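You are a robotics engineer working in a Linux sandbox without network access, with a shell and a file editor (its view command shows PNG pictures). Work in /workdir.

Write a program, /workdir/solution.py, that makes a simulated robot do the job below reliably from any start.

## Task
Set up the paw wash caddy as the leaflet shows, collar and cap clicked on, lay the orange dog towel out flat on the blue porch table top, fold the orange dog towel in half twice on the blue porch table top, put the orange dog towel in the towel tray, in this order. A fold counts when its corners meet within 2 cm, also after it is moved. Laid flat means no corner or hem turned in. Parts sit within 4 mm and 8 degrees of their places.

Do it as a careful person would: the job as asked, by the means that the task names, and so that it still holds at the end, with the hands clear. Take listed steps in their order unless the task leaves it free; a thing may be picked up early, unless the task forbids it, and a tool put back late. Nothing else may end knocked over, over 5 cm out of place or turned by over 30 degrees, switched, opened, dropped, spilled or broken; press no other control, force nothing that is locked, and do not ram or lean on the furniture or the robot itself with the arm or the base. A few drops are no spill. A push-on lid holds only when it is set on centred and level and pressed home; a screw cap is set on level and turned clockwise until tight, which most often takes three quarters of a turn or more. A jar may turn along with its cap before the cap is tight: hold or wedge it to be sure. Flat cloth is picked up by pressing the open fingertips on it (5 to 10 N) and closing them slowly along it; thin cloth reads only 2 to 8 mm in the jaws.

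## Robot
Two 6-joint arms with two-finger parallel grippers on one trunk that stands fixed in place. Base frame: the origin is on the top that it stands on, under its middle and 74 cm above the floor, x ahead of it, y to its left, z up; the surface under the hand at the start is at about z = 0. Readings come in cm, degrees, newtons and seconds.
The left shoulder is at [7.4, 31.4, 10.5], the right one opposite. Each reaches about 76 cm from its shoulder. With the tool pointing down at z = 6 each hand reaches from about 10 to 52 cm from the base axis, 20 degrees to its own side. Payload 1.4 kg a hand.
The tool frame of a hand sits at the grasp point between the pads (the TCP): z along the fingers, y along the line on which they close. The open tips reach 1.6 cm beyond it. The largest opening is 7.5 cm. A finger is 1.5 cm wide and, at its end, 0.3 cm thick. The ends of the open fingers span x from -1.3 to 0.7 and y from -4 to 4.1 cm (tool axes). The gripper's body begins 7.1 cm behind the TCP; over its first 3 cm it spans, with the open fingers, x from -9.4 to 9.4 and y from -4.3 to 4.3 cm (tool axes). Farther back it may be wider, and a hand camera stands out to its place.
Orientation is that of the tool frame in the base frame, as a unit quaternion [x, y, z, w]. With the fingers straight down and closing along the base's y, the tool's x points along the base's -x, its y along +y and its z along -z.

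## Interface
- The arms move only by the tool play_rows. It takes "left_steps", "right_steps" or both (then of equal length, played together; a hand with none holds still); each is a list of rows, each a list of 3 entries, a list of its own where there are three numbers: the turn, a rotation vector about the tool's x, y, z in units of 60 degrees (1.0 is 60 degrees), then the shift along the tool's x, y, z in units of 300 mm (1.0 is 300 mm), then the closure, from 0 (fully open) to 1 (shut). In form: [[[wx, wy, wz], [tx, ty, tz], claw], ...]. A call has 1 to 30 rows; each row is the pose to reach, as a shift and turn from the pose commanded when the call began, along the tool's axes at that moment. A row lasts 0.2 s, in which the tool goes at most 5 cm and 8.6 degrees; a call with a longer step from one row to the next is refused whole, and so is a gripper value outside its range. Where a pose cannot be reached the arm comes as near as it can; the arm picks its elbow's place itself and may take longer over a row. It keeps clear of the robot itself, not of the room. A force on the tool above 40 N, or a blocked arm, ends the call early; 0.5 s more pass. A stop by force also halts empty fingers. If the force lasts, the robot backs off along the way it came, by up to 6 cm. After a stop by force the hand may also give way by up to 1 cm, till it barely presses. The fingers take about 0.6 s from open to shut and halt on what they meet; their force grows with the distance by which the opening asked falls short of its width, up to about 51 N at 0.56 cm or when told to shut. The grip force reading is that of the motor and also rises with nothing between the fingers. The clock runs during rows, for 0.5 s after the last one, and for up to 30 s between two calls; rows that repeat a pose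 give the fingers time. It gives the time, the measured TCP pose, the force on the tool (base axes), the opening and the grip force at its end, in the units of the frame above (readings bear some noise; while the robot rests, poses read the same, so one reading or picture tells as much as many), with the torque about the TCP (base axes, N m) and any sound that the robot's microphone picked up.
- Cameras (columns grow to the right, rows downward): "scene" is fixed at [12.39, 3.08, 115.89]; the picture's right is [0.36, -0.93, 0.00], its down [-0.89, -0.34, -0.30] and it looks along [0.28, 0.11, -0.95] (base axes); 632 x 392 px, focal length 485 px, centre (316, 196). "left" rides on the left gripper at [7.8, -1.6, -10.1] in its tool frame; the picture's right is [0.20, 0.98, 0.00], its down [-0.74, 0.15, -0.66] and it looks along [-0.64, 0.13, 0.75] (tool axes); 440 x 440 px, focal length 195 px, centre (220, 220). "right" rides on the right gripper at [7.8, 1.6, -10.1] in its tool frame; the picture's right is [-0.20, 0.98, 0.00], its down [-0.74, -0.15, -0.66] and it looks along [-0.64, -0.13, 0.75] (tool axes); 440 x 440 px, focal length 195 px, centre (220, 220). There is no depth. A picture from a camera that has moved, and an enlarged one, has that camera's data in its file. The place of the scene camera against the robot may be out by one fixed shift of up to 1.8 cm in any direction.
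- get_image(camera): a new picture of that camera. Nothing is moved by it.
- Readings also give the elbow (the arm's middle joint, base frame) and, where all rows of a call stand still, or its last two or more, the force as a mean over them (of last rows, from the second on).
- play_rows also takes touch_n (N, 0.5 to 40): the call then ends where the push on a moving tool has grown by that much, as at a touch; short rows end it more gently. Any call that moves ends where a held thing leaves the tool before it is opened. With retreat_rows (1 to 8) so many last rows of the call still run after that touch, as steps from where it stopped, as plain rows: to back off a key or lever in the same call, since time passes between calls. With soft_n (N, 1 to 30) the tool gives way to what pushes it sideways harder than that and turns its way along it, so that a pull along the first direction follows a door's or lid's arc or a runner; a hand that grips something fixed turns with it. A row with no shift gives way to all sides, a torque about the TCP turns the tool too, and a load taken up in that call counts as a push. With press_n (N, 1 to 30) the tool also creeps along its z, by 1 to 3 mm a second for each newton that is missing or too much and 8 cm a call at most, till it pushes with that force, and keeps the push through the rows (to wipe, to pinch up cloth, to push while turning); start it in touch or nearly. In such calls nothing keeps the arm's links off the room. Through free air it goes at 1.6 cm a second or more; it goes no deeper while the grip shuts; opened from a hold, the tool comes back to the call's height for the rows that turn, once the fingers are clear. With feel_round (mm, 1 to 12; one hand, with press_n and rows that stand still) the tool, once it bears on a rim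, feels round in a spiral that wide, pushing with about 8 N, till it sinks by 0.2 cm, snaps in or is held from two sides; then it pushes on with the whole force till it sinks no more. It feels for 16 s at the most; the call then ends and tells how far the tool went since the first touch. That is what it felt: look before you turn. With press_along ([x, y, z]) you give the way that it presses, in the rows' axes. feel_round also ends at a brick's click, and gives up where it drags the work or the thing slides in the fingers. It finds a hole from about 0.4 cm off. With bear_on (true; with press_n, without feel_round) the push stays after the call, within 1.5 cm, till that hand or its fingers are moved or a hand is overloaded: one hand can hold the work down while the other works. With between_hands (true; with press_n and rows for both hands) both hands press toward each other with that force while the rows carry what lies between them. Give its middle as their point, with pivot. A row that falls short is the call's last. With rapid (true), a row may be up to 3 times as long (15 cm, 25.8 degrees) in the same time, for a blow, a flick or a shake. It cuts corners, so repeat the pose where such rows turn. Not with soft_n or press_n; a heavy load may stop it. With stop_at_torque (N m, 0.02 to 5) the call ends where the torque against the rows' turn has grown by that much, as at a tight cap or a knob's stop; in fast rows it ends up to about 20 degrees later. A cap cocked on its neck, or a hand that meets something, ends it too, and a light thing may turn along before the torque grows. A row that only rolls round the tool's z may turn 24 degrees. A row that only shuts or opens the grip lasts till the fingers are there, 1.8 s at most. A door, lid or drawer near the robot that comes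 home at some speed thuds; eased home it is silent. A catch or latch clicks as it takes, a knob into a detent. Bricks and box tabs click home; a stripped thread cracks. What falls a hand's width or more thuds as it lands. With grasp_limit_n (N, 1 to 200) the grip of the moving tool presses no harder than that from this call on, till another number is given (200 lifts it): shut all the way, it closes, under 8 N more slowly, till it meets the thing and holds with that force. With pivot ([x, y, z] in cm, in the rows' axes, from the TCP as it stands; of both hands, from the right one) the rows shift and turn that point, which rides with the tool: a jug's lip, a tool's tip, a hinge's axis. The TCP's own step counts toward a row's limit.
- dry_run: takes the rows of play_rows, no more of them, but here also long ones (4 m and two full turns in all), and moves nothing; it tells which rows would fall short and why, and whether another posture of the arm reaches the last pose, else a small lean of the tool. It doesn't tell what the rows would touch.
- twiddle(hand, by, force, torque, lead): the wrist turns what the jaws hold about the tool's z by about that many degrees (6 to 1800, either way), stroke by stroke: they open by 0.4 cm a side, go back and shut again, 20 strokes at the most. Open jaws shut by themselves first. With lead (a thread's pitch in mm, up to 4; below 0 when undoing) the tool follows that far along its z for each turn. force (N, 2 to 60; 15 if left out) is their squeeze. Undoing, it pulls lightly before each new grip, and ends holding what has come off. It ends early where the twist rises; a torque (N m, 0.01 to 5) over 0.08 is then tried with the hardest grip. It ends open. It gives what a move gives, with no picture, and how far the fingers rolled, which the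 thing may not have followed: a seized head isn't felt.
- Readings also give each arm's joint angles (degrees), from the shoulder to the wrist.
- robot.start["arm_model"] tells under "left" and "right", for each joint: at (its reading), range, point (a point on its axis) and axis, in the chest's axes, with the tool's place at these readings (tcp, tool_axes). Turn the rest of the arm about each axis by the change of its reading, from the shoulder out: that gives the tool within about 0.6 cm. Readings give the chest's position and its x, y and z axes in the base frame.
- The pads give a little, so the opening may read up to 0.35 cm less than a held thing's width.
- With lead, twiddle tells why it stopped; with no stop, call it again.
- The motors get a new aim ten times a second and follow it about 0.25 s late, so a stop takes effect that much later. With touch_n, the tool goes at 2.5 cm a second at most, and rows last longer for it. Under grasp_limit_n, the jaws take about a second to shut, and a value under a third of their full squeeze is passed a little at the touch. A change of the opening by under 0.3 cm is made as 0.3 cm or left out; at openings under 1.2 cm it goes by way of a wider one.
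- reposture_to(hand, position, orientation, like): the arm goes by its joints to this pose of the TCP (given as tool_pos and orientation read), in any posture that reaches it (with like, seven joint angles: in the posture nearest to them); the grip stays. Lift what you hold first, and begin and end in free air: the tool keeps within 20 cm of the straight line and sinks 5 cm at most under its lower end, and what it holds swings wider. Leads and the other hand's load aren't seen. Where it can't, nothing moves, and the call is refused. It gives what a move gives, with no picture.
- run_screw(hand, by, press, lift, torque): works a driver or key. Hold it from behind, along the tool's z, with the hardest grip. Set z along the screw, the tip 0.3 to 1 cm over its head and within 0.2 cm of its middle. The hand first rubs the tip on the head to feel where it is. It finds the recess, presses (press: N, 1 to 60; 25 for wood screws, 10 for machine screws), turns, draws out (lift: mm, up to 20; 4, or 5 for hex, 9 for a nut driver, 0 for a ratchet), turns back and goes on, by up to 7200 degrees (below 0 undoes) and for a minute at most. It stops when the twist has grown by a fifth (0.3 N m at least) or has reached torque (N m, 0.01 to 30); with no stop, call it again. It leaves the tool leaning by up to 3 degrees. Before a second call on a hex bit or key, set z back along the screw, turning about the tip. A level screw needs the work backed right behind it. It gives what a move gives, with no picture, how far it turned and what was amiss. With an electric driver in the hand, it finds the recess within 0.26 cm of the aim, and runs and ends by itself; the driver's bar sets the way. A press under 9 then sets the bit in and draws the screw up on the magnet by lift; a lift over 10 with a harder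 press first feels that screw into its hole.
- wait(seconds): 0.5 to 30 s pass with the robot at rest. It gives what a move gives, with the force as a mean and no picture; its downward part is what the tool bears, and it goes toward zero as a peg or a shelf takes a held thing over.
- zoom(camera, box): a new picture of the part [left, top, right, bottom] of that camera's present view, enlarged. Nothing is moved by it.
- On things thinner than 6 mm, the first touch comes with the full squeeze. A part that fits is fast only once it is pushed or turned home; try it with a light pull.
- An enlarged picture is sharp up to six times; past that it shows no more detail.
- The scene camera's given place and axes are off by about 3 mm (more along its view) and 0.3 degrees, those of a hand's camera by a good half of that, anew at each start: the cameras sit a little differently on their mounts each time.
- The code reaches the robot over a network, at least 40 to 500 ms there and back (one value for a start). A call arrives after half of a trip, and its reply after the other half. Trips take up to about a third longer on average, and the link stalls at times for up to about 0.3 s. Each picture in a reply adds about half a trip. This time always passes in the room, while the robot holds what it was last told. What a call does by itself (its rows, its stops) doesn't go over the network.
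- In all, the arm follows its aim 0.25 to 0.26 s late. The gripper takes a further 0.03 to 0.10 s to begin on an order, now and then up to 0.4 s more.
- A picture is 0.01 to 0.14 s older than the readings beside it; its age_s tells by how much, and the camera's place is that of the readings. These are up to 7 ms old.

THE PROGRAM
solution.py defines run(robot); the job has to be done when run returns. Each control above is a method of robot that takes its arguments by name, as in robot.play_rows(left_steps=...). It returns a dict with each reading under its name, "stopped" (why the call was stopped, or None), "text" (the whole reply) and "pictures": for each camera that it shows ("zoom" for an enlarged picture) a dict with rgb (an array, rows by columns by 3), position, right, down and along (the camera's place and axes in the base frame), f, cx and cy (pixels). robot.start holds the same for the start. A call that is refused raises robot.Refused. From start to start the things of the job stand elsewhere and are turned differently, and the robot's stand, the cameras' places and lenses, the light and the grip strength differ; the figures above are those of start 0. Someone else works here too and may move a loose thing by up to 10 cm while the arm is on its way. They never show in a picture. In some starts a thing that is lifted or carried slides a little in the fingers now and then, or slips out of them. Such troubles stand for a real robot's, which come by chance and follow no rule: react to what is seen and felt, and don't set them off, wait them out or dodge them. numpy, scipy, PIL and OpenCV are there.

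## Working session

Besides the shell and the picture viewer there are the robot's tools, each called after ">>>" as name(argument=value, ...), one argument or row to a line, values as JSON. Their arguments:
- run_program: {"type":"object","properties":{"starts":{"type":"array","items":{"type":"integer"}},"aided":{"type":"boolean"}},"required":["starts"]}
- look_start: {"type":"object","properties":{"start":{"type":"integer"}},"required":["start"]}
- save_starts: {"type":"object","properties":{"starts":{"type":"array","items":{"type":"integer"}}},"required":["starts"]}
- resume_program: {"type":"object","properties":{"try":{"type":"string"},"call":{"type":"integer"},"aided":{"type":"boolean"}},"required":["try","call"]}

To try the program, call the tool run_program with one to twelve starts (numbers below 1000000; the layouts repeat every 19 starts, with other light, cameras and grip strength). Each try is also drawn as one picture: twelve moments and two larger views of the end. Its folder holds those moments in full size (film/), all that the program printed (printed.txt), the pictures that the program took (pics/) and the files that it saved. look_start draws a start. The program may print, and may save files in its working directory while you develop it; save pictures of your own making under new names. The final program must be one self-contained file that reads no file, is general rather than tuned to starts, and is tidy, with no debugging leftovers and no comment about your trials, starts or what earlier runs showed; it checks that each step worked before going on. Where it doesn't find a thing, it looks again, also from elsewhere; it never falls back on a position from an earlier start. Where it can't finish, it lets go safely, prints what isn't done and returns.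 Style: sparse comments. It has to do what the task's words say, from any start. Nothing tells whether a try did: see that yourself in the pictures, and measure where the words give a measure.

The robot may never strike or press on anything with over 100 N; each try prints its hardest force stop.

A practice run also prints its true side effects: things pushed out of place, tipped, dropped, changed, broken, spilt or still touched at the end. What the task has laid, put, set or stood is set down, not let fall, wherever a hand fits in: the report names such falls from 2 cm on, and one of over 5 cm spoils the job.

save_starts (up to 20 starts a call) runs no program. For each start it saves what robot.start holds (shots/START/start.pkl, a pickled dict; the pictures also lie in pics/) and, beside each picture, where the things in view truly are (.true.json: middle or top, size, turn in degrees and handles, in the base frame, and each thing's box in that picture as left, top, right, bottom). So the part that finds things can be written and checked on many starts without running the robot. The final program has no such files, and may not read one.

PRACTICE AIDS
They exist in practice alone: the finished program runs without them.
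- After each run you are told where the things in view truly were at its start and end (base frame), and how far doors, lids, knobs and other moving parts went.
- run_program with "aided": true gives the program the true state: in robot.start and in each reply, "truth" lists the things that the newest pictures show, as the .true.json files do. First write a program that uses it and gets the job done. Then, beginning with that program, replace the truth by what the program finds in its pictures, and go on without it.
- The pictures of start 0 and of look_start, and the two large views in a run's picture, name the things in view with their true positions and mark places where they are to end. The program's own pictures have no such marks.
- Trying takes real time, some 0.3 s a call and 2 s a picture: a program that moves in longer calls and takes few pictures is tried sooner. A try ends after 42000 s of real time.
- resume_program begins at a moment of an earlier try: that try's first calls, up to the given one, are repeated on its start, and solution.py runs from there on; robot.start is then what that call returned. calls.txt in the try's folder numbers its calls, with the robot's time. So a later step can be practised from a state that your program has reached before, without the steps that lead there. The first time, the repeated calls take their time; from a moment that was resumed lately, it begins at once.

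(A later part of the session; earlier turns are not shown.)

```bash
cd /workdir; cat src/a_geom.py src/b_arm.py
```

```text
"""Sets up the paw wash caddy, then spreads and folds the dog towel and puts it in its tray."""
import collections
import copy
import itertools

import cv2
import numpy as np
from scipy import ndimage
from scipy.optimize import least_squares
from scipy.spatial.transform import Rotation

UP = np.array([0.0, 0.0, 1.0])


class Failed(Exception):
    pass


def vec(*v):
    return np.array(v, float)


def unit(v):
    return v / (np.linalg.norm(v, axis=-1, keepdims=True) + 1e-12)


def turn(w):
    """Rotation matrix of a rotation vector (radians)."""
    return cv2.Rodrigues(np.asarray(w, float))[0]


def about(axis, deg):
    return turn(unit(axis) * np.radians(deg))


def turn_of(R):
    return Rotation.from_matrix(R).as_rotvec()


def frame(p, R):
    T = np.eye(4)
    T[:3, :3], T[:3, 3] = R, p
    return T


def upright(p):
    return frame(p, np.eye(3))


def twist(x):
    return frame(x[:3], turn(x[3:6]))


def inv(T):
    return frame(-T[:3, :3].T @ T[:3, 3], T[:3, :3].T)


def apply(T, X):
    return np.asarray(X, float) @ T[:3, :3].T + T[:3, 3]


def shifted(T, d):
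    return frame(T[:3, 3] + d, T[:3, :3])


def blend(A, B, t):
    R = turn(t * turn_of(B[:3, :3] @ A[:3, :3].T)) @ A[:3, :3]
    return frame(A[:3, 3] + t * (B[:3, 3] - A[:3, 3]), R)


def gap(A, B):
    """Distance (cm) and angle (degrees) between two poses."""
    return np.linalg.norm(A[:3, 3] - B[:3, 3]), np.degrees(np.linalg.norm(turn_of(A[:3, :3].T @ B[:3, :3])))


def heading(v):
    return np.degrees(np.arctan2(v[1], v[0]))


def toward(deg):
    return vec(np.cos(np.radians(deg)), np.sin(np.radians(deg)), 0)


def wrap(deg, period=360):
    return (deg + period / 2) % period - period / 2


def hand_pose(p, yaw, pitch, roll=0.0):
    """Fingers down, leaning by pitch toward the heading yaw, then rolled about themselves."""
    y, t, r = np.radians([yaw, pitch, roll])
    return frame(p, turn([0, 0, y]) @ turn([0, -t, 0]) @ np.diag([-1.0, 1, -1]) @ turn([0, 0, r]))


def tip_pose(p, R):
    """The hand's pose, turned by R, that has its fingertips over p and their lowest corners at its height."""
    return frame(p - R @ vec(-0.3, 0, 1.6) + 0.8 * abs(R[2, 0]) * UP, R)


class View:
    """A picture with its camera; T maps camera axes (right, down, along) to the room."""

    def __init__(self, rgb, T, f, c):
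        self.rgb, self.T, self.f, self.c = rgb, T, f, np.asarray(c, float)

    @classmethod
    def of(cls, pic):
        R = Rotation.from_matrix(np.array([pic['right'], pic['down'], pic['along']], float).T).as_matrix()
        return cls(np.asarray(pic['rgb']), frame(pic['position'], R), pic['f'], (pic['cx'] - 0.5, pic['cy'] - 0.5))

    def at(self, T):
        return View(self.rgb, T, self.f, self.c)

    @property
    def eye(self):
        return self.T[:3, 3]

    def project(self, X):
        d = (np.asarray(X, float) - self.eye) @ self.T[:3, :3]
        return self.c + self.f * d[..., :2] / np.maximum(d[..., 2:], 0.1)

    def ray(self, uv):
        d = (np.asarray(uv, float) - self.c) / self.f
        return np.concatenate([d, np.ones_like(d[..., :1])], -1) @ self.T[:3, :3].T

    def on_plane(self, uv, z):
        d = self.ray(uv)
        return self.eye + d * ((z - self.eye[2]) / np.minimum(d[..., 2:], -1e-3))

    def inside(self, uv, margin=1.0):
        h, w = self.rgb.shape[:2]
        return ((uv[..., 0] > margin) & (uv[..., 0] < w - 1 - margin)
                & (uv[..., 1] > margin) & (uv[..., 1] < h - 1 - margin))


def sample(img, uv):
    """Bilinear look-up of img at an array of (column, row) points."""
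    flat = np.asarray(uv, np.float32).reshape(-1, 2)
    n = len(flat)
    grid = np.zeros((n // 1000 + 1, 1000, 2), np.float32)
    grid.reshape(-1, 2)[:n] = np.clip(flat, -1e4, 1e4)
    out = cv2.remap(img, grid, None, cv2.INTER_LINEAR, borderMode=cv2.BORDER_REPLICATE)
    return out.reshape((-1,) + img.shape[2:])[:n].reshape(np.shape(uv)[:-1] + img.shape[2:])
JOINTS = [0, 1, 3, 4, 5, 6]
DRAG = vec(0.18, 1.0, 0.7, 0.7, 0.5, 0.45)
STIFFNESS = np.radians([80, 80, 80, 10, 10, 10])
RUN_UP = vec(0.5, 0.9, 0.9, 1.0, 0.9, 1.0)
OPEN = 7.5
DEG6 = vec(1, 1, 1, *np.radians([1, 1, 1]))


class Arm:
    """Kinematics and state of one arm. `errors` holds base shift, joint offsets and camera shift."""

    def __init__(self, side, start):
        self.side = side
        self.out = 1 if side == 'left' else -1
        m = start['arm_model'][side]
        chest = np.array(start['chest position'], float)
        self.zero = np.array(m['at'], float)[JOINTS]
        self.range = np.array(m['range'], float)[JOINTS]
        self.points = np.array(m['point'], float)[JOINTS] + chest
        self.axes = unit(np.array(m['axis'], float)[JOINTS])
        self.tool = frame(m['tcp'] + chest, Rotation.from_matrix(np.array(m['tool_axes']).T).as_matrix())
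        self.base = self.points[0] * [1, 1, 0]
        self.errors = np.zeros(18)
        self.claw = 0.0
        self.lag = np.array([-DRAG, DRAG])
        self.update(start)
        self.aim = self.q.copy()
        self.synced = False
        self.mount = inv(self.read) @ View.of(start['pictures'][side]).T

    def update(self, reply):
        s = self.side
        self.read = frame(reply[s + '_tool_pos'], Rotation.from_quat(reply[s + '_orientation']).as_matrix())
        rounded = np.array(reply[s + '_joint angles'], float)[JOINTS]
        exact = self.solve(self.read, rounded)
        self.q = rounded if exact is None else (rounded + exact) / 2
        self.force = np.array(reply[s + '_contact_force'], float)
        self.opening = reply[s + '_opening']

    def chain(self, q):
        R, t, points, axes = np.eye(3), np.zeros(3), [], []
        for point, axis, a in zip(self.points, self.axes, np.radians(q - self.zero)):
            points.append(R @ point + t)
            axes.append(R @ axis)
            Q = turn(axis * a)
            R, t = R @ Q, R @ (point - Q @ point) + t
        return frame(t, R) @ self.tool, np.array(points), np.array(axes)

    def solve(self, T, q):
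        q = np.array(q, float)
        for _ in range(20):
            now, points, axes = self.chain(q)
            e = np.r_[T[:3, 3] - now[:3, 3], 20 * turn_of(T[:3, :3] @ now[:3, :3].T)]
            if np.abs(e).max() < 2e-3:
                return q
            J = np.vstack([np.cross(axes, now[:3, 3] - points).T, 20 * axes.T])
            step = np.linalg.solve(J.T @ J + 0.05 * np.eye(6), J.T @ e)
            q += np.degrees(step * min(1, 0.5 / np.abs(step).max()))
        return None

    def stand(self, errors):
        return frame(self.base, np.eye(3)) @ twist(errors[:6] * DEG6) @ frame(-self.base, np.eye(3))

    def pose(self, q=None, errors=None):
        """Where the tool truly is at these readings."""
        errors = self.errors if errors is None else errors
        return self.stand(errors) @ self.chain((self.q if q is None else q) + errors[6:12])[0]

    def lens(self, errors=None):
        return self.mount @ twist((self.errors if errors is None else errors)[12:] * DEG6)

    def camera(self, q=None, errors=None):
        return self.pose(q, errors) @ self.lens(errors)

    def ik(self, T, near=None, margin=3.5):
        """Readings at which the tool truly has this pose, or None."""
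        if near is None:
            bearing = heading(T[:3, 3] - self.base)
            near = vec(self.axes[0, 2] * bearing, 30, 85, 45, 90, 0)
            for roll in (0, 70, -70):
                q = self.ik(T, near + [0, 0, 0, 0, 0, roll], margin)
                if q is not None:
                    return q
            return None
        q = self.solve(inv(self.stand(self.errors)) @ T, near + self.errors[6:12])
        if q is None:
            return None
        q -= self.errors[6:12]
        return q if (q > self.range[:, 0] + margin).all() and (q < self.range[:, 1] - margin).all() else None

    def trail(self, way):
        """How far each joint stays behind its aim when it moves this way (1 or -1)."""
        return np.where(way > 0, self.lag[1], self.lag[0])

    def learn(self, way):
        """Takes the present lag as that of the joints that have just come this way (0: unknown)."""
        lag = np.clip(self.aim - self.q, -2.5 * DRAG - 0.3, 2.5 * DRAG + 0.3)
        change = np.where(way == 0, 0, lag - self.trail(way))
        self.lag = self.lag + change * np.where([way < 0, way > 0], 1.0, 0.5)
        middle = self.lag.mean(0)
        half = np.clip((self.lag[1] - self.lag[0]) / 2, 0.6 * DRAG, 1.6 * DRAG)
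        middle = np.where(way == 0, middle, lag - way * half)
        self.lag = np.array([middle - half, middle + half])

    def jacobian(self, q, point):
        """Shift (cm) and turn (degrees) of a point of the room that rides with the tool, per degree."""
        _, points, axes = self.chain(q + self.errors[6:12])
        stand = self.stand(self.errors)
        axes = axes @ stand[:3, :3].T
        return np.vstack([np.radians(1) * np.cross(axes, point - apply(stand, points)).T, axes.T])

    def strain(self, q, point, force):
        """How far the aim has to lie beyond q for the tool to exert this force at that point."""
        return self.jacobian(q, point)[:3].T @ force / np.radians(100) / STIFFNESS

    def bearing(self, p):
        return heading(p - self.base)

    def links(self, q=None):
        """Balls (centres, radii) that wrap the arm up to the wrist."""
        P = apply(self.stand(self.errors), self.chain((self.q if q is None else q) + self.errors[6:12])[1])
        P[0, 2] = 0
        balls = [(a + t * (b - a), r) for a, b, r in zip(P[:-1], P[1:], (5, 5, 6, 4.5, 4.5))
                 for t in np.linspace(0, 1, int(np.linalg.norm(b - a) / 3) + 2)]
        return np.array([c for c, _ in balls]), np.array([r for _, r in balls], float)


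def hand_shape(opening):
    """Balls (centres in tool axes, radii) that wrap the fingers and the gripper's body."""
    balls = []
    for z in np.arange(1.2, -6.1, -0.8):
        thick = np.interp(-z, [-1.6, 5.5], [0.2, 1.15])
        heel = np.interp(-z, [-1.6, 2.5, 4, 5.2], [-1.1, -5, -6.5, -9.4])
        for x in np.linspace(0.5 - thick, heel + thick, int((0.5 - heel) / 1.2) + 2):
            balls += [(x, s * (opening / 2 + thick), z, thick + 0.15) for s in (1, -1)]
    balls += [(x, y, -7.4, 1.4) for x in np.linspace(-8.2, -0.6, 5) for y in np.linspace(-4, 4, 5)]
    balls += [(-4.4, 0, z, 3.3) for z in (-10, -13, -16)]
    balls = np.array(balls)
    return balls[:, :3], balls[:, 3]


def hand_balls(arm, opening):
    centres, radii = hand_shape(opening)
    eye = arm.mount[:3, 3] - 1.1 * arm.mount[:3, 2]
    rod = [eye + t * (vec(-2, 0, -12) - eye) for t in (0, 0.25, 0.45, 0.65, 0.85)]
    return np.vstack([centres, rod]), np.r_[radii, 1.9, 1, 1, 1, 1]


class Body:
    """Both arms, moved through rows that are worked out in joint angles."""

    def __init__(self, robot):
        self.robot = robot
        self.left, self.right = Arm('left', robot.start), Arm('right', robot.start)
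        self.arms = (self.left, self.right)
        self.heard = ''

    def call(self, name, **args):
        try:
            reply = getattr(self.robot, name)(**args)
        except self.robot.Refused as why:
            raise Failed(f'{name} was refused: {why}')
        for arm in self.arms:
            if arm.side + '_tool_pos' in reply:
                arm.update(reply)
        self.heard += str(reply.get('heard', ''))
        dbg_call(self, name, args, reply)  #DBG
        return reply

    def sync(self, arm):
        """After a stop the commanded pose is unknown: command one outright."""
        aim = np.clip(arm.aim, arm.range[:, 0] + 2, arm.range[:, 1] - 2)
        T = arm.chain(aim)[0]
        try:
            self.call('reposture_to', hand=arm.side, position=T[:3, 3].tolist(),
                      orientation=Rotation.from_matrix(T[:3, :3]).as_quat().tolist(),
                      like=np.insert(arm.q, 2, 0).tolist())
        except Failed as why:
            dbg('no sync', why)  #DBG
            return
        arm.aim, arm.synced = aim, True

    def play(self, paths, claws=None, **options):
        """paths: {arm: joint angles, one set a row}. Returns the last reply; ends at a stop."""
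        n = max(len(p) for p in paths.values())
        claws = {arm: np.atleast_1d((claws or {}).get(arm, arm.claw)) for arm in paths}
        for first in range(0, n, 30):
            args = dict(options)
            for arm, path in paths.items():
                part, shut = ([rows[min(k, len(rows) - 1)] for k in range(first, min(n, first + 30))]
                              for rows in (path, claws[arm]))
                back = inv(arm.chain(arm.aim)[0])
                steps = [back @ arm.chain(q)[0] for q in part]
                args[arm.side + '_steps'] = [[(np.degrees(turn_of(D[:3, :3])) / 60).tolist(),
                                              (D[:3, 3] / 30).tolist(), float(c)] for D, c in zip(steps, shut)]
                arm.aim, arm.claw = np.array(part[-1]), shut[-1]
            reply = self.call('play_rows', **args)
            short = any('out of reach' in key for key in reply)
            if reply['stopped'] or short or 'press_n' in options:
                for arm in paths:
                    arm.aim, arm.synced = arm.q.copy(), False
                reply['stopped'] = reply['stopped'] or (short and 'out of reach') or None
                break
        return reply

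    @staticmethod
    def split(arm, stops, speed):
        """Rows through these joint angles, at most `speed` cm each."""
        rows, last = [], arm.aim
        for q in stops:
            far, angle = gap(arm.chain(last)[0], arm.chain(q)[0])
            swing = np.abs(q - last).max()
            n = int(max(far / speed, angle / min(6.0, 3 * speed), swing / min(5.0, 3 * speed))) + 1
            rows += [last + (q - last) * k / n for k in range(1, n + 1)]
            last = q
        return rows

    @staticmethod
    def line(arm, poses, step=2.0, begin=None):
        """Joint angles along straight lines through true poses."""
        q = arm.q if begin is None else begin
        last, out = arm.pose(q), []
        for T in poses:
            far, angle = gap(last, T)
            n = int(max(far / step, angle / 6)) + 1
            for k in range(1, n + 1):
                q = arm.ik(blend(last, T, k / n), q, margin=2.5 if k == n else 0.5)
                if q is None:
                    raise Failed(f'the {arm.side} hand cannot reach {np.round(T[:3, 3])}')
                out.append(q)
            last = T
        return out

    @staticmethod
    def lead(arm, path):
        """Adds to a path what each joint needs to overcome its friction."""
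        out, last, ahead = [], arm.q, np.clip(arm.aim - arm.q, *arm.lag)
        for q in path:
            ahead = np.clip(ahead + 12 * DRAG * (q - last), *arm.lag)
            out.append(np.clip(q + ahead, arm.range[:, 0] + 1.2, arm.range[:, 1] - 1.2))
            last = q
        return out

    def follow(self, arm, path, speed=3.0, claw=None, **options):
        rows = self.split(arm, self.lead(arm, path), speed)
        return self.play({arm: rows}, None if claw is None else {arm: claw}, **options)

    def move(self, arm, *poses, speed=3.0, claw=None, **options):
        return self.follow(arm, self.line(arm, poses, 0.8 * speed), speed, claw, **options)

    def arrive(self, arm, T, away):
        """Backs off toward `away` and comes to T in one run of every joint, so that their lag repeats."""
        back, goal = self.line(arm, [shifted(T, away), T], 99)[-2:]
        way = np.where(goal >= back, 1, -1)
        back = goal - way * np.maximum(np.abs(goal - back), RUN_UP)
        aims = [back + arm.trail(np.where(way * (back - arm.q) < 0, -way, way)), back + arm.trail(way), goal + arm.trail(way)]
        rows = self.split(arm, aims[:1], 1.5) + aims[:1] + [aims[1] + t * (aims[2] - aims[1]) for t in (0.25, 0.5, 0.75, 1, 1, 1)]
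        reply = self.play({arm: rows})
        if not reply['stopped']:
            arm.learn(way)
        return reply

    def grip(self, arm, width, rows=3, **options):
        return self.play({arm: [arm.aim] * rows}, {arm: float(np.clip(1 - width / OPEN, 0, 1))}, **options)
```

```bash
cd /workdir; cat src/m_job.py src/d_caddy.py
```

```text
class Worker(Body):
    """Looking and getting about among the things on the table."""

    def __init__(self, robot):
        super().__init__(robot)
        self.cameras = {name: View.of(pic) for name, pic in robot.start['pictures'].items()}
        self.survey = Survey(self, self.cameras['scene'].T)
        self.posts = {'unknown': PARTS_BLANKET, 'towel': (42, -10, 24, 7.5), 'mast': (0, 0, 6, 150)}
        self.tables = {}
        self.load = {arm: NOTHING for arm in self.arms}
        self.filled = []
        self.marks = {'caddy': Caddy(self.filled), 'tray': Tray()}
        self.index = {}

    def place(self, name):
        return flat_pose(self.survey.places[self.index[name]])

    @property
    def caddy(self):
        return self.place('caddy')

    def look(self, arm=None, at=None, pad=0.0):
        """A picture of a hand's camera or the scene camera, enlarged on the points `at` if given."""
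        name = 'scene' if arm is None else arm.side
        T = self.survey.scene() if arm is None else arm.camera()
        whole = self.cameras[name].at(T)
        if at is not None:
            at = np.atleast_2d(at)
            uv = whole.project(at)
            size = np.array(whole.rgb.shape[1::-1])
            rim = 3 + pad * whole.f / np.linalg.norm(at - whole.eye, axis=1).min()
            lo, hi = np.clip(uv.min(0) - rim, 0, size), np.clip(uv.max(0) + rim, 0, size)
            half = size * np.clip(((hi - lo) / size).max(), 1 / 6, 1) / 2
            if half[0] < 0.45 * size[0]:
                mid = np.clip((lo + hi) / 2, half, size - half)
                box = np.rint(np.r_[mid - half, mid + half]).astype(int).tolist()
                return View.of(self.call('zoom', camera=name, box=box)['pictures']['zoom']).at(T)
        return View.of(self.call('get_image', camera=name)['pictures'][name]).at(T)

    def hand(self, arm, q=None, opening=None, loaded=True):
        centres, radii = hand_balls(arm, arm.opening if opening is None else opening)
        if loaded:
            centres, radii = join((centres, radii), self.load[arm])
        return apply(arm.pose(q), centres), radii

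    def robot_balls(self):
        return join(*[part for arm in self.arms for part in (self.hand(arm), arm.links())])

    def blockers(self):
        return self.robot_balls()

    def evidence(self, arm=None, at=None, pad=0.0):
        name = 'scene' if arm is None else arm.side
        balls = join(*[b for a in self.arms for b in (self.hand(a, loaded=a is not arm), a.links())])
        if name not in self.tables:
            self.tables[name] = table_tone(self.look(arm), balls)
        return Evidence(self.look(arm, at, pad), self.tables[name], balls)

    def clear(self, arm, path, opening=None, ignore=()):
        """The least distance of the hand and its load from the things about and from its own shoulder."""
        centres, radii = join(hand_balls(arm, arm.opening if opening is None else opening), self.load[arm])
        posts = np.vstack([post for name, post in self.posts.items() if name not in ignore]
                          + [(*arm.base[:2], 0, 15)])
        least = 20.0
        for q in path:
            posts[-1, 2] = np.interp(q[2], [124, 131], [6.5, 9])
            c = apply(arm.pose(q), centres)
            near = posts[np.hypot(*(posts[:, :2] - c[:, :2].mean(0)).T) < posts[:, 2] + 22]
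            if len(near):
                out = np.hypot(c[:, None, 0] - near[:, 0], c[:, None, 1] - near[:, 1]) - near[:, 2]
                up = c[:, None, 2] - near[:, 3]
                d = np.hypot(np.maximum(out, 0), np.maximum(up, 0)) + np.minimum(np.maximum(out, up), 0)
                least = min(least, (d.min(1) - radii).min())
        return least

    def ground_room(self, arm, q):
        centres, radii = self.hand(arm, q, loaded=False)
        return (centres[:, 2] - radii).min()

    def upward(self, arm, q, height):
        """Joint angles over the same spot at this height, leaning out as far as that needs."""
        T = arm.pose(q)
        axis = np.cross(toward(arm.bearing(T[:3, 3])), UP)
        for lean in range(0, 70, 4):
            high = arm.ik(frame([T[0, 3], T[1, 3], max(height, T[2, 3])], turn(axis * np.radians(lean)) @ T[:3, :3]), q)
            if high is not None:
                return high
        return q

    def travel(self, arm, goal, claw=None, speed=4.0, ignore=()):
        """Goes to these joint angles, over the things on the table."""
        if goal is None:
            raise Failed(f'a place is out of reach of the {arm.side} hand')
        if not arm.synced:
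            self.sync(arm)
        need = min(2.0, self.clear(arm, [arm.q], None, ignore) - 0.2, self.clear(arm, [goal], None, ignore) - 0.2)
        floor = min(3.0, *[self.hand(arm, q)[0][:, 2].min() - 0.3 for q in (arm.q, goal)])
        best = (-99, None)
        for height in (None, 12, 15, 18, 21, 24, 28):
            stops = [goal] if height is None else [self.upward(arm, arm.q, height), self.upward(arm, goal, height), goal]
            path = self.split(arm, stops, 2.5)
            low = min(self.hand(arm, q)[0][:, 2].min() for q in path)
            room = min(self.clear(arm, path, None, ignore), need + low - floor)
            best = max(best, (room, stops), key=lambda b: b[0])
            if room >= need:
                break
        dbg('travel', arm.side, arm.pose(goal)[:3, 3], 'height', height, 'room', round(best[0], 1), round(need, 1))  #DBG
        stops = best[1]
        stops[-1] = self.lead(arm, stops)[-1]
        rows = self.split(arm, stops, speed)
        reply = self.play({arm: rows}, None if claw is None else {arm: claw})
        if reply['stopped']:
            if 'left the tool' not in reply['stopped']:
                reached = np.argmin(np.abs(rows - arm.q).max(1))
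                self.play({arm: self.split(arm, rows[:max(1, reached - 1)][::-1][:8], speed)})
            raise Failed(f"the {arm.side} hand was stopped on its way: {reply['stopped']}")

    def park(self, arms, region):
        """Folds the arms back to where they hide the least of these points from the scene camera."""
        view = self.cameras['scene'].at(self.survey.scene())
        for arm in arms:
            options = []
            for swing in (0, 25, 50, 75, 100):
                for radius in (17, 24):
                    q = arm.ik(hand_pose(arm.base + radius * toward(arm.out * swing) + 22 * UP, arm.out * swing, 32))
                    if q is not None:
                        hides = hidden(view, region, join(self.hand(arm, q), arm.links(q))).mean()
                        options.append((hides + 1e-4 * np.abs(q - arm.q).max(), q))
            self.travel(arm, min(options, key=lambda o: o[0])[1])

    def viewpoint(self, arm, spot, targets, yaw, pitch, roll=0, share=0.9):
        """Joint angles near the given hand pose from which the camera sees the targets past the fingers."""
        whole = self.cameras[arm.side]
        tries = sorted((abs(a) + 1.5 * abs(b), a, b) for a in range(-60, 61, 10) for b in range(-24, 41, 8))
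        for _, a, b in tries:
            T = hand_pose(spot, yaw + a, pitch + b, roll)
            view = whole.at(T @ arm.lens())
            seen = view.inside(view.project(targets), 25) & ((targets - view.eye) @ view.T[:3, 2] > 3)
            if seen.mean() < share:
                continue
            q = arm.ik(T, margin=5)
            if q is not None and self.clear(arm, [q]) > 2.5 and (seen & ~hidden(view, targets, self.hand(arm, q))).mean() >= share:
                return q
        return None

    def outline(self, name):
        half = self.marks[name].half
        return apply(self.place(name), sides(half, 0.5, CADDY_TOP)[0][::3])

    def sight_mark(self, name, arm, reach=0.0, turns=(0,)):
        """Fits a landmark in a new picture and adds it to the survey. Tells if it showed."""
        mark, C, here = self.marks[name], self.place(name), self.survey.places[self.index[name]]
        view = self.look(arm, self.outline(name), reach + 1)
        if reach:
            C = flat_pose(search_mark(view, mark, here, reach, here[2] + np.array(turns), mark.half[0] / 30)[0])
        C, H, matched = fit_mark(view, mark, C, self.blockers())
        D = inv(self.place(name)) @ C  #DBG
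        dbg('sight', name, arm and arm.side, D[:3, 3], np.degrees(turn_of(D[:3, :3])), round(matched, 2))  #DBG
        dbg_part('mark', view, [(mark, C)])  #DBG
        if matched < 0.6:
            return False
        self.survey.add(self.index[name], arm, None if arm is None else arm.q, view, C, H)
        self.survey.solve()
        return True

    def find_mark(self, name, arm, around):
        """Finds a landmark with the scene camera, moving this arm aside if need be."""
        for attempt in range(3):
            place, score = search_mark(self.look(), self.marks[name], around, 40, np.arange(-180, 180, 5), 0.5)
            dbg('find', name, place, round(score, 2))  #DBG
            self.index[name] = len(self.survey.places)
            self.survey.places.append(place)
            if score > 0.45 and self.sight_mark(name, None, 1.5, (-3, 0, 3)):
                return
            self.survey.places.pop()
            swing = arm.out * (100 - 40 * attempt)
            self.travel(arm, arm.ik(hand_pose(arm.base + 22 * toward(swing) + 22 * UP, swing, 32)))
        raise Failed(f'the {name} was not found')

    def moved(self, name):
        """Tells if the scene camera shows a landmark in a new place, and notes that place."""
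        old, mark = self.index[name], self.marks[name]
        here, view = self.survey.places[old], self.look(None, self.outline(name), 12)
        matched = fit_mark(view, mark, self.place(name), self.blockers())[2]
        dbg('moved?', name, round(matched, 2))  #DBG
        if matched > 0.55:
            return False
        if name == 'caddy' and len(self.filled) > 3:
            mark = Caddy(HOLES)
        place, score = search_mark(view, mark, here, 12, here[2] + np.arange(-36, 37, 4), mark.half[0] / 20)
        dbg('moved?', name, place - here, round(score, 2))  #DBG
        if score < 0.4 or np.abs((place - here) / [1.0, 1.0, 5]).max() < 1:
            return False
        self.index[name] = len(self.survey.places)
        self.survey.places.append(place)
        if self.sight_mark(name, None, 0.5):
            return True
        self.index[name] = old
        self.survey.places.pop()
        return False

    def calibrate(self, arm, name, spots, share=0.9, least=4):
        """Looks at a landmark from many postures. spots: bearing, radius, height, pitch and roll of the hand."""
        sightings = self.survey.sightings
        for attempt in range(3):
            first = len(sightings)
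            for bearing, radius, height, pitch, roll in spots:
                bearing += (0, 5, -5)[attempt]
                spot = arm.base + radius * toward(bearing) + height * UP
                targets = self.outline(name)
                yaw = bearing + 0.5 * wrap(heading(targets.mean(0) - spot + 12 * toward(bearing)) - bearing)
                q = self.viewpoint(arm, spot, targets, yaw, pitch, roll, share)
                if q is not None:
                    self.travel(arm, q)
                    known = sum(s[0] is arm for s in sightings)
                    self.sight_mark(name, arm, 7 if known < 2 else 3, np.arange(-8, 9, 2) if known < 3 else (0,))
            self.park([arm], self.outline(name))
            last = len(sightings)
            if self.moved(name):
                del sightings[first:last]
                self.survey.solve(3)
            elif sum(s[0] is arm for s in sightings) >= least:
                self.survey.solve(3)
                return
        raise Failed(f'the {arm.side} hand camera did not see the {name} often enough')

    def ready_left(self):
        for arm in self.arms:
            arm.aim = self.upward(arm, arm.q, arm.read[2, 3] + 1.5)
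            self.sync(arm)
        self.park(self.arms, PARTS_AREA)
        self.find_mark('caddy', self.left, (45, 20))
        self.calibrate(self.left, 'caddy', LEFT_SPOTS, least=6)

    def ready_right(self):
        self.park(self.arms, grid((22, 58), (-48, 20), 6, 2.0))
        self.find_mark('tray', self.right, (45, -25))
        self.fence_tray()
        self.calibrate(self.right, 'tray', RIGHT_SPOTS, 0.65)
        self.calibrate(self.right, 'caddy', FAR_SPOTS, 0.7)

    def fence_tray(self):
        ground = apply(self.place('tray'), grid((-12, 12), (-8, 8), 2))
        self.posts['tray'] = np.c_[ground[:, :2], [(2.3, CADDY_TOP)] * len(ground)]


PARTS_BLANKET = [(45, 15, 26, 10.5), (45, 50, 26, 10.5)]
PARTS_AREA = grid((22, 58), (0, 62), 6, 2.0)
LEFT_SPOTS = [(0, 36, 18, 22, 0), (8, 40, 20, 28, 25), (-10, 43, 16, 22, -30), (-35, 36, 16, 12, 0),
              (-45, 25, 16, 8, -35), (0, 21, 17, 10, 30), (5, 28, 24, 35, -20), (45, 24, 16, 8, 0),
              (35, 34, 17, 15, 35), (20, 42, 17, 22, -15), (-20, 42, 20, 30, 10)]
RIGHT_SPOTS = [(0, 22, 19, 12, -20), (0, 32, 22, 22, 15), (5, 42, 22, 30, -10), (-20, 42, 18, 25, 30),
               (-35, 27, 17, 8, 0), (22, 46, 17, 28, -25), (35, 36, 16, 12, 0), (45, 25, 16, 8, 30),
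               (20, 30, 27, 35, -30), (25, 38, 12, 10, 20)]
FAR_SPOTS = [(55, 48, 18, 30, 0), (45, 53, 16, 35, -25), (60, 38, 17, 15, 25)]
CADDY_SIDE, CADDY_TOP, CADDY_FLOOR = 15.0, 3.0, 0.5
HOLES = {'washer': (3.06, 3.33, 3.0), 'soap': (4.06, -4.3, 2.1),
         'brush': (-4.68, 3.35, 1.8), 'balm': (-4.0, -4.28, 1.5)}


def flat_pose(x):
    return frame([x[0], x[1], 0], turn([0, 0, np.radians(x[2])]))


class Caddy:
    """The caddy as a landmark: the rims of its empty holes, and its sides."""
    name, half = 'caddy', (CADDY_SIDE / 2, CADDY_SIDE / 2)

    def __init__(self, filled):
        self.filled = filled

    def edges(self, eye):
        """Edge points, their outward ways, and which of them surely rise in tone that way."""
        rims = [ring(r, CADDY_TOP, 48, (x, y)) for name, (x, y, r) in HOLES.items() if name not in self.filled]
        P, N = (np.vstack(a) for a in zip(sides(self.half, 0.5, CADDY_TOP), *rims))
        facing = ((eye - P) * N).sum(1) > 0
        if not rims:
            P[facing, 2] = 0.05
        return P, N, (np.arange(len(P)) >= 96) | (not rims) | (~facing & bool(self.filled))

    @staticmethod
    def tone(rgb):
        return rgb.mean(-1)

    @staticmethod
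    def ratio(rgb):
        return np.log(rgb + 12).mean(-1)


class Tray:
    """The tray as a landmark: its outline against the blue top."""
    name, half = 'tray', (14.0, 10.0)

    def edges(self, eye):
        P, N = sides(self.half, 2.0, CADDY_TOP - 0.08)
        P[((eye - P) * N).sum(1) > 0, 2] = 0.3
        return P, N, np.ones(len(P), bool)

    @staticmethod
    def tone(rgb):
        return rgb[..., 2] - rgb[..., 0]

    @staticmethod
    def ratio(rgb):
        return np.log((rgb[..., 2] + 12) / (rgb[..., 0] + 12))


def sides(half, short, z):
    """Points along the sides of a rectangle, and their outward ways."""
    P, N = [], []
    for k, n in enumerate((vec(1, 0, 0), vec(0, 1, 0), vec(-1, 0, 0), vec(0, -1, 0))):
        along = np.linspace(-1, 1, 24) * (half[1 - k % 2] - short)
        P, N = P + [n * half[k % 2] + np.outer(along, np.cross(UP, n)) + z * UP], N + [np.tile(n, (24, 1))]
    return np.vstack(P), np.vstack(N)


def search_mark(view, mark, around, reach, yaws, step):
    """The place near `around` where the landmark's edges show best, and a score up to 1."""
    n, pad = int(reach / step), int((np.hypot(*mark.half) + 8) / step)
    line = np.arange(-n - pad, n + pad + 1) * step
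    X, Y = np.meshgrid(around[0] + line, around[1] + line, indexing='ij')
    uv = view.project(np.stack([X, Y, 0 * X + CADDY_TOP], -1))
    tone = np.where(view.inside(uv), sample(mark.ratio(blurred(view.rgb)), uv), np.nan)
    best, eye = (-1, None), view.eye - [around[0], around[1], 0]
    for yaw in yaws:
        T = flat_pose([0, 0, yaw])
        P, N, sure = mark.edges(apply(inv(T), eye))
        keep = sure & (np.arange(len(P)) % 3 == 0)
        P, N = apply(T, P[keep]), apply(T, N[keep])
        P += (eye - P) * ((CADDY_TOP - P[:, 2]) / (eye[2] - P[:, 2]))[:, None]
        inner, outer = (np.clip(np.rint((P + d * N)[:, :2] / step).astype(int) + pad, 0, 2 * pad)
                        for d in vec(-1, 1) * mark.half[0] / 15)
        score = 0
        for (a, b), (c, d) in zip(inner, outer):
            rise = tone[c:c + 2 * n + 1, d:d + 2 * n + 1] - tone[a:a + 2 * n + 1, b:b + 2 * n + 1]
            score = score + np.nan_to_num(np.clip(rise, -0.5, 0.6)) / (0.6 * len(P))
        i, j = np.unravel_index(score.argmax(), score.shape)
        if score[i, j] > best[0]:
            best = (score[i, j], vec(X[i + pad, 0], Y[0, j + pad], yaw))
    return best[1], best[0]


def fit_mark(view, mark, C, blockers=NOTHING, spread=(3, 3, 1.5, 2, 2, 5)):
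    """Fits a landmark's edges from its rough pose C. Gives its pose as this view has it, the
    information of that pose (about its own axes) and the share of edge that matched."""
    P, N, sure = mark.edges(apply(inv(C), view.eye))
    W = apply(C, P)
    keep = view.inside(view.project(W), 4) & ~hidden(view, W, blockers)
    P, N, sure = P[keep], N[keep], sure[keep]
    if sure.sum() < 24:
        return C, np.zeros((6, 6)), 0.0
    img = mark.tone(blurred(view.rgb))
    scale = view.f / np.linalg.norm(C[:3, 3] - view.eye)
    x, prior = np.zeros(6), np.diag(1 / vec(*spread) ** 2)

    def strength(inner, outer):
        return np.where(sure[:, None], outer - inner, np.abs(outer - inner))

    def residual(x):
        return ((view.project(apply(C @ twist(x * DEG6), P)) - found) * n).sum(1) / max(0.4, 0.15 * reach * scale)

    for reach in (0.11 * mark.half[0], 0.065 * mark.half[0], 0.04 * mark.half[0], 0.027 * mark.half[0]):
        T = C @ twist(x * DEG6)
        u, n = edge_normals(view, apply(T, P), np.cross(N, UP) @ T[:3, :3].T, N @ T[:3, :3].T)
        found, power = search_edges(img, u, n, max(2.0, reach * scale), strength)
        x, H = fit_steps(residual, x, (power > 3) * np.where(sure, 1.0, 0.3 * (reach < 0.4)), prior)
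    return C @ twist(x * DEG6), H / 12, ((np.abs(residual(x)) < 2.5) & (power > 3))[sure].mean()


class Survey:
    """Works out the errors of both arms and of the scene camera from pictures of landmarks."""
    ARM = np.r_[1.5, 1.5, 0.8, 0.6, 1.0, 0.3, 1.0, 1.2, 1.2, 2.5, 2.0, 3.0, 0.15, 0.15, 0.25, 0.2, 0.2, 0.2]
    SCENE = vec(1.0, 1.0, 1.0, 0.25, 0.25, 0.25)
    PLAY = vec(0.08, 0.08, 0.08, 0.25, 0.25, 0.25)

    def __init__(self, body, scene):
        self.body, self.scene_as_given = body, scene
        self.x = np.zeros(42)
        self.places = []
        self.sightings = []

    def scene(self, x=None):
        e = (self.x if x is None else x)[36:42] * DEG6
        return frame(self.scene_as_given[:3, 3] + e[:3], turn(e[3:]) @ self.scene_as_given[:3, :3])

    def camera(self, arm, q, x):
        if arm is None:
            return self.scene(x)
        return arm.camera(q, x[:18] if arm.side == 'left' else x[18:36])

    def add(self, k, arm, q, view, seen, H):
        """Notes that this view shows the landmark at place k with the pose `seen`."""
        play = np.zeros((6, 6))
        if arm is not None:
            S = inv(seen) @ arm.pose(q)
            lever = np.eye(6)
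            lever[:3, 3:] = np.cross(S[:3, 3], np.eye(3)).T * np.radians(1)
            play = lever @ np.diag(self.PLAY ** 2) @ lever.T
        root = np.linalg.cholesky(np.linalg.inv(np.linalg.inv(H + 1e-4 * np.eye(6)) + play)).T
        self.sightings.append((arm, q, inv(view.T) @ seen, root, k))

    def misfit(self, x, sighting):
        arm, q, seen, root, k = sighting
        D = inv(self.camera(arm, q, x) @ seen) @ flat_pose(x[42 + 3 * k:45 + 3 * k])
        return root @ np.r_[D[:3, 3], np.degrees(turn_of(D[:3, :3]))]

    def solve(self, steps=2):
        spread = np.r_[self.ARM, self.ARM, self.SCENE, np.full(3 * len(self.places), 1e3)]
        x = np.r_[self.x, np.ravel(self.places)]
        for _ in range(steps):
            H, g = np.diag(1 / spread ** 2), x / spread ** 2
            for s in self.sightings:
                first = 36 if s[0] is None else 0 if s[0].side == 'left' else 18
                own = np.r_[first:first + (6 if s[0] is None else 18), 42 + 3 * s[4]:45 + 3 * s[4]]
                r = self.misfit(x, s)
                J = np.stack([(self.misfit(x + 1e-3 * np.eye(len(x))[i], s) - r) / 1e-3 for i in own], 1)
                w = 1 / (1 + r @ r / 40) if len(self.sightings) > 6 and s is not self.sightings[-1] else 1
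                H[np.ix_(own, own)] += w * J.T @ J
                g[own] += w * J.T @ r
            x = x - np.linalg.solve(H, g)
        self.x, self.places = x[:42], list(x[42:].reshape(-1, 3))
        self.body.left.errors, self.body.right.errors = x[:18], x[18:36]
```

```bash
cd /workdir; cat tools/modes.py; python3 tools/modes.py '134_*' half | head -70
```

```text
"""modes.py RUNGLOB [half|quarter|tray]: corner offsets with labels set by the flat state"""
import sys,re,glob,ast,numpy as np
def f(v): return '('+','.join(f'{x:+.1f}' for x in v)+')'
def states(run):
    seq=[];perm=np.arange(4)
    for l in open(run+'/log.txt'):
        m=re.match(r'\[(\d+) .*?\] TOWEL (\w+) (\[\[.*\]\]) top (\S+)',l)
        if m:
            c=np.array(ast.literal_eval(m[3]))
            if m[2]=='flat':
                d=c-c.mean(0); perm=np.array([np.argmax(d[:,0]*a+d[:,1]*b) for a,b in((-1,1),(1,1),(1,-1),(-1,-1))])
            seq.append((m[2],int(m[1]),c[perm],float(m[4])))
    return seq
def mx(c): return np.linalg.norm(c[:,None,:2]-c[:,:2],axis=2).max()
if __name__=='__main__':
  what=sys.argv[2] if len(sys.argv)>2 else 'all'
  for run in sorted(glob.glob('/workdir/runs/'+sys.argv[1]+'*')):
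    seq=states(run); line=''
    for k,(n,call,c,top) in enumerate(seq):
        if what=='all':
            if n=='half': print(line) if line else 0; line=f'{run[-12:-9]}_{run[-3:]} {call:4d} H AB{f(c[0]-c[1])} DC{f(c[3]-c[2])}'
            if n=='quarter': line+=f' | Q AB{f((c[0]-c[1])[:2])} DC{f((c[3]-c[2])[:2])} BC{f((c[1]-c[2])[:2])} {mx(c):.2f}'
            if n=='tray':
                t=np.c_[-c[:,1],c[:,0]]; line+=f' | T AB{f(t[0]-t[1])} DC{f(t[3]-t[2])} BC{f(t[1]-t[2])} {mx(c):.2f}'
        elif what=='half' and n=='half':
            j=max(i for i in range(k) if seq[i][0]=='flat')
            print(run[-3:],call,' | '.join(f'{n[:4]} A{f(c[0])} D{f(c[3])}' if n=='shut' else f'{n[:4]} {f(c[0]-c[1])} {f(c[3]-c[2])}' for n,_,c,t in seq[j+2:k+1]))
    if line: print(line)
112 500 down (+0.1,-1.6,+0.8) (-2.1,+0.6,+0.7) | half (+0.3,-1.4,+0.5) (-0.8,-0.1,+1.8)
113 427 down (+0.0,-1.6,+1.8) (-0.9,-0.4,+1.3) | half (+1.1,-2.0,+1.6) (-0.5,-0.5,+0.6)
113 583 down (-0.7,-1.8,+1.5) (+0.3,-0.6,+1.9) | half (+3.5,-1.0,+0.4) (+1.9,-0.8,+0.4)
113 638 down (-1.7,-1.8,+1.0) (-1.1,-0.3,+2.0) | half (+1.1,-1.9,+1.4) (-0.2,-0.7,+0.9)
114 525 down (+0.3,-1.4,+1.9) (-1.2,+0.0,+2.1) | half (+1.2,-0.9,+0.7) (+0.0,-0.2,+1.1)
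117 473 down (+0.0,-1.8,+2.2) (-2.5,+0.0,+1.3) | half (+1.6,-1.2,+0.7) (+0.4,-0.3,+2.2)
117 768 down (-0.1,-1.4,+2.0) (-0.9,+0.2,+2.2) | half (+1.4,-1.1,+0.5) (+0.0,+0.0,+1.4)
118 384 down (-0.5,-2.0,+2.4) (-0.4,+0.6,+1.4) | half (+3.9,-1.5,+0.0) (+0.2,-0.1,+0.6)
118 575 down (+0.0,-2.3,+1.5) (+0.3,-0.1,+1.8) | half (+2.7,-1.7,+1.6) (+1.3,-0.5,+0.9)
118 642 down (+0.6,-0.9,+1.8) (-1.0,-0.4,+2.2) | half (+1.3,-0.9,+0.7) (+0.0,-0.5,+1.2)
118 924 down (-3.7,+0.6,+1.0) (+0.4,+0.9,+1.4) | half (+2.0,-0.2,+1.0) (+0.9,+0.8,+0.8)
118 1092 down (-0.9,-1.1,+1.9) (-1.2,+0.0,+2.1) | half (+0.3,-0.7,+1.5) (-0.1,-0.1,+0.8)
118 1299 down (-1.0,-0.9,+2.0) (-0.7,+0.0,+2.2) | half (+0.3,-0.3,+0.6) (+0.3,+0.1,+1.2)
119 410 down (-1.5,-1.9,+2.0) (-1.1,-0.1,+2.4) | half (+1.1,-1.0,+1.7) (+0.3,-0.1,+1.1)
120 749 down (-0.6,-1.4,+2.0) (-0.3,-0.8,+1.6) | half (+0.7,-1.5,+1.5) (+0.8,-0.4,+1.2)
121 600 down (-1.4,-2.0,+1.9) (-1.0,-0.2,+1.5) | half (+1.7,-1.1,+1.1) (-0.1,+0.3,+1.8)
122 690 down (-0.2,-1.7,+2.0) (-0.6,+0.0,+2.0) | half (+1.1,-1.2,+0.5) (+0.3,-0.1,+0.8)
123 520 down (-0.5,-0.6,+0.4) (-1.1,-0.1,+1.2) | half (+1.3,-0.6,-0.4) (-1.3,-0.2,+0.7)
123 711 down (+0.0,-2.0,+2.7) (-0.7,-0.2,+0.4) | half (+1.4,-1.2,+1.3) (-1.9,-0.5,+0.1)
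123 968 down (+0.1,-1.9,+1.9) (-1.0,-0.2,+2.0) | half (+1.4,-1.1,+0.5) (-0.1,-0.4,+1.1)
```

```bash
cd /workdir; ls runs/134_start122 | grep -E 'towel_(half|quarter|tray)|stack' ; ls runs/134_start114 | grep -E 'towel_(half|quarter|tray)|stack'; cat tools/g.sh tools/mont.py; nproc; python3 -c "import mujoco" 2>&1; python3 -c "import numba" 2>&1; which gcc g++ cc clang rustc
```

```text
d0690_towel_half.jpg
d0715_towel_quarter.jpg
d0717_stack_quarter.jpg
d0717_stack_quarter.pkl
d0742_towel_tray.jpg
d0744_stack_tray.jpg
d0744_stack_tray.pkl
d0525_towel_half.jpg
d0550_towel_quarter.jpg
d0552_stack_quarter.jpg
d0552_stack_quarter.pkl
d0592_towel_tray.jpg
d0594_stack_tray.jpg
d0594_stack_tray.pkl
#!/bin/bash
# g.sh N log-regex pic-regex cols scale
cd /workdir; F=""
for r in $(ls runs | tail -$1); do echo "== $r"; grep -E "TOWEL|A-B|Error|Failed|$2" runs/$r/log.txt | grep -v PARAMS | sed -E 's/^\[([0-9]+) [^]]*\] */\1 /' | awk '/TOWEL/{h=$1" "$3" top "$NF; next} /A-B/{$1=""; print h $0; next} {print}' | cut -c1-150; F="$F $(ls runs/$r/d*.jpg | grep -E "$3")"; done
python3 tools/mont.py v/a.png ${4:-6} ${5:-0.6} $F
import sys, numpy as np
from PIL import Image, ImageDraw
def mont(files, out, cols=3, scale=1.0, labels=None):
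    ims=[Image.open(f).convert('RGB') if isinstance(f,str) else Image.fromarray(f) for f in files]
    ims=[i.resize((int(i.width*scale),int(i.height*scale)),Image.LANCZOS) for i in ims]
    w=max(i.width for i in ims);h=max(i.height for i in ims)
    rows=(len(ims)+cols-1)//cols
    M=Image.new('RGB',(w*cols,h*rows))
    for k,i in enumerate(ims):
        M.paste(i,((k%cols)*w,(k//cols)*h))
        t=labels[k] if labels else (files[k][-40:] if isinstance(files[k],str) else str(k))
        ImageDraw.Draw(M).text(((k%cols)*w+3,(k//cols)*h+3),t,fill=(255,255,0),stroke_width=1,stroke_fill=(0,0,0))
    M.save(out)
if __name__=='__main__':
    mont(sys.argv[4:],sys.argv[1],int(sys.argv[2]),float(sys.argv[3]))
2
Traceback (most recent call last):
  File "<string>", line 1, in <module>
    import numba
ModuleNotFoundError: No module named 'numba'which: no gcc in (/usr/local/sbin:/usr/local/bin:/usr/sbin:/usr/bin:/sbin:/bin)
which: no g++ in (/usr/local/sbin:/usr/local/bin:/usr/sbin:/usr/bin:/sbin:/bin)
which: no cc in (/usr/local/sbin:/usr/local/bin:/usr/sbin:/usr/bin:/sbin:/bin)
which: no clang in (/usr/local/sbin:/usr/local/bin:/usr/sbin:/usr/bin:/sbin:/bin)
which: no rustc in (/usr/local/sbin:/usr/local/bin:/usr/sbin:/usr/bin:/sbin:/bin)
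```

View /workdir/v/a.png

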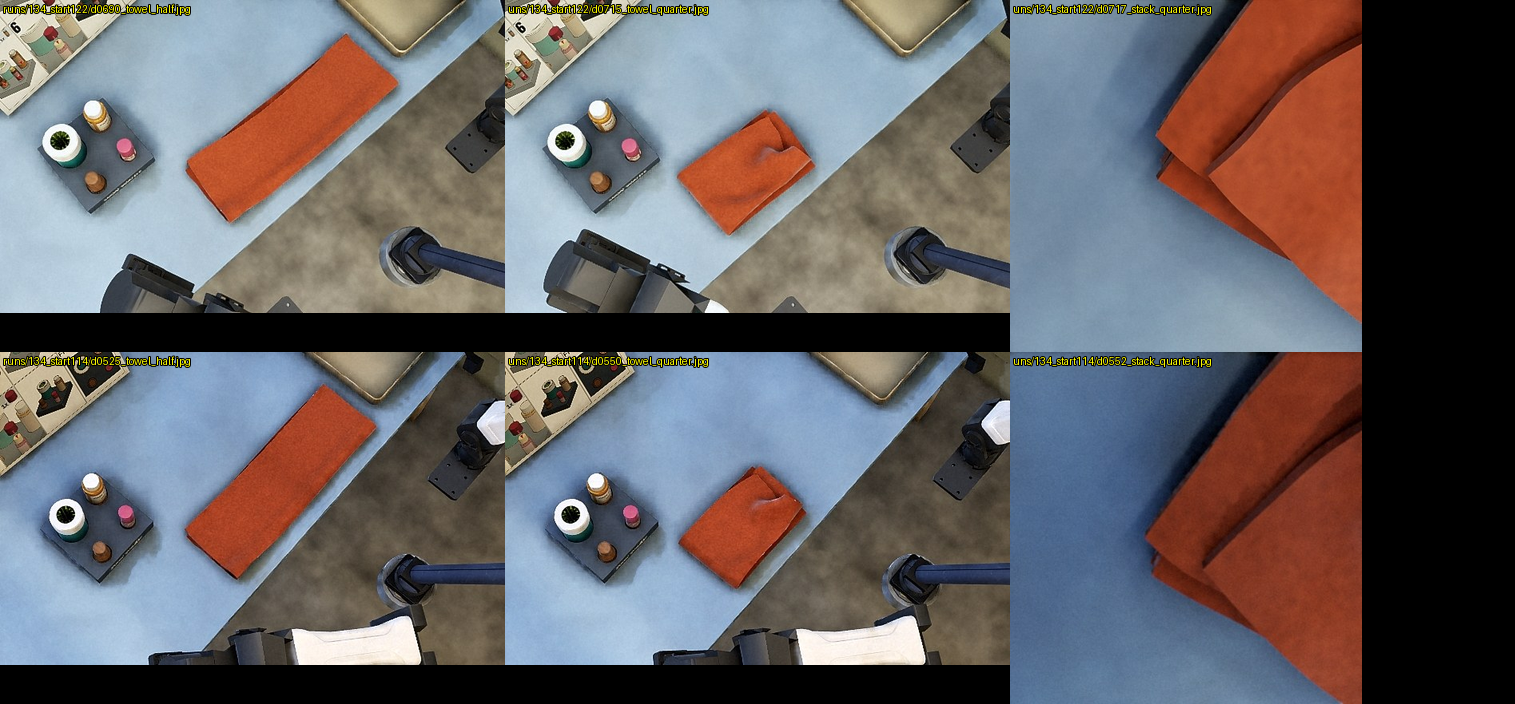

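```bash
cd /workdir; F=""; for s in 119 120 121 112; do F="$F $(ls runs/134_start$s/d*towel_half.jpg | head -1) $(ls runs/134_start$s/d*towel_quarter.jpg | head -1) $(ls runs/134_start$s/d*stack_quarter.jpg | head -1)"; done; python3 tools/mont.py v/a.png 3 0.75 $F
```

```text
(no output)
```

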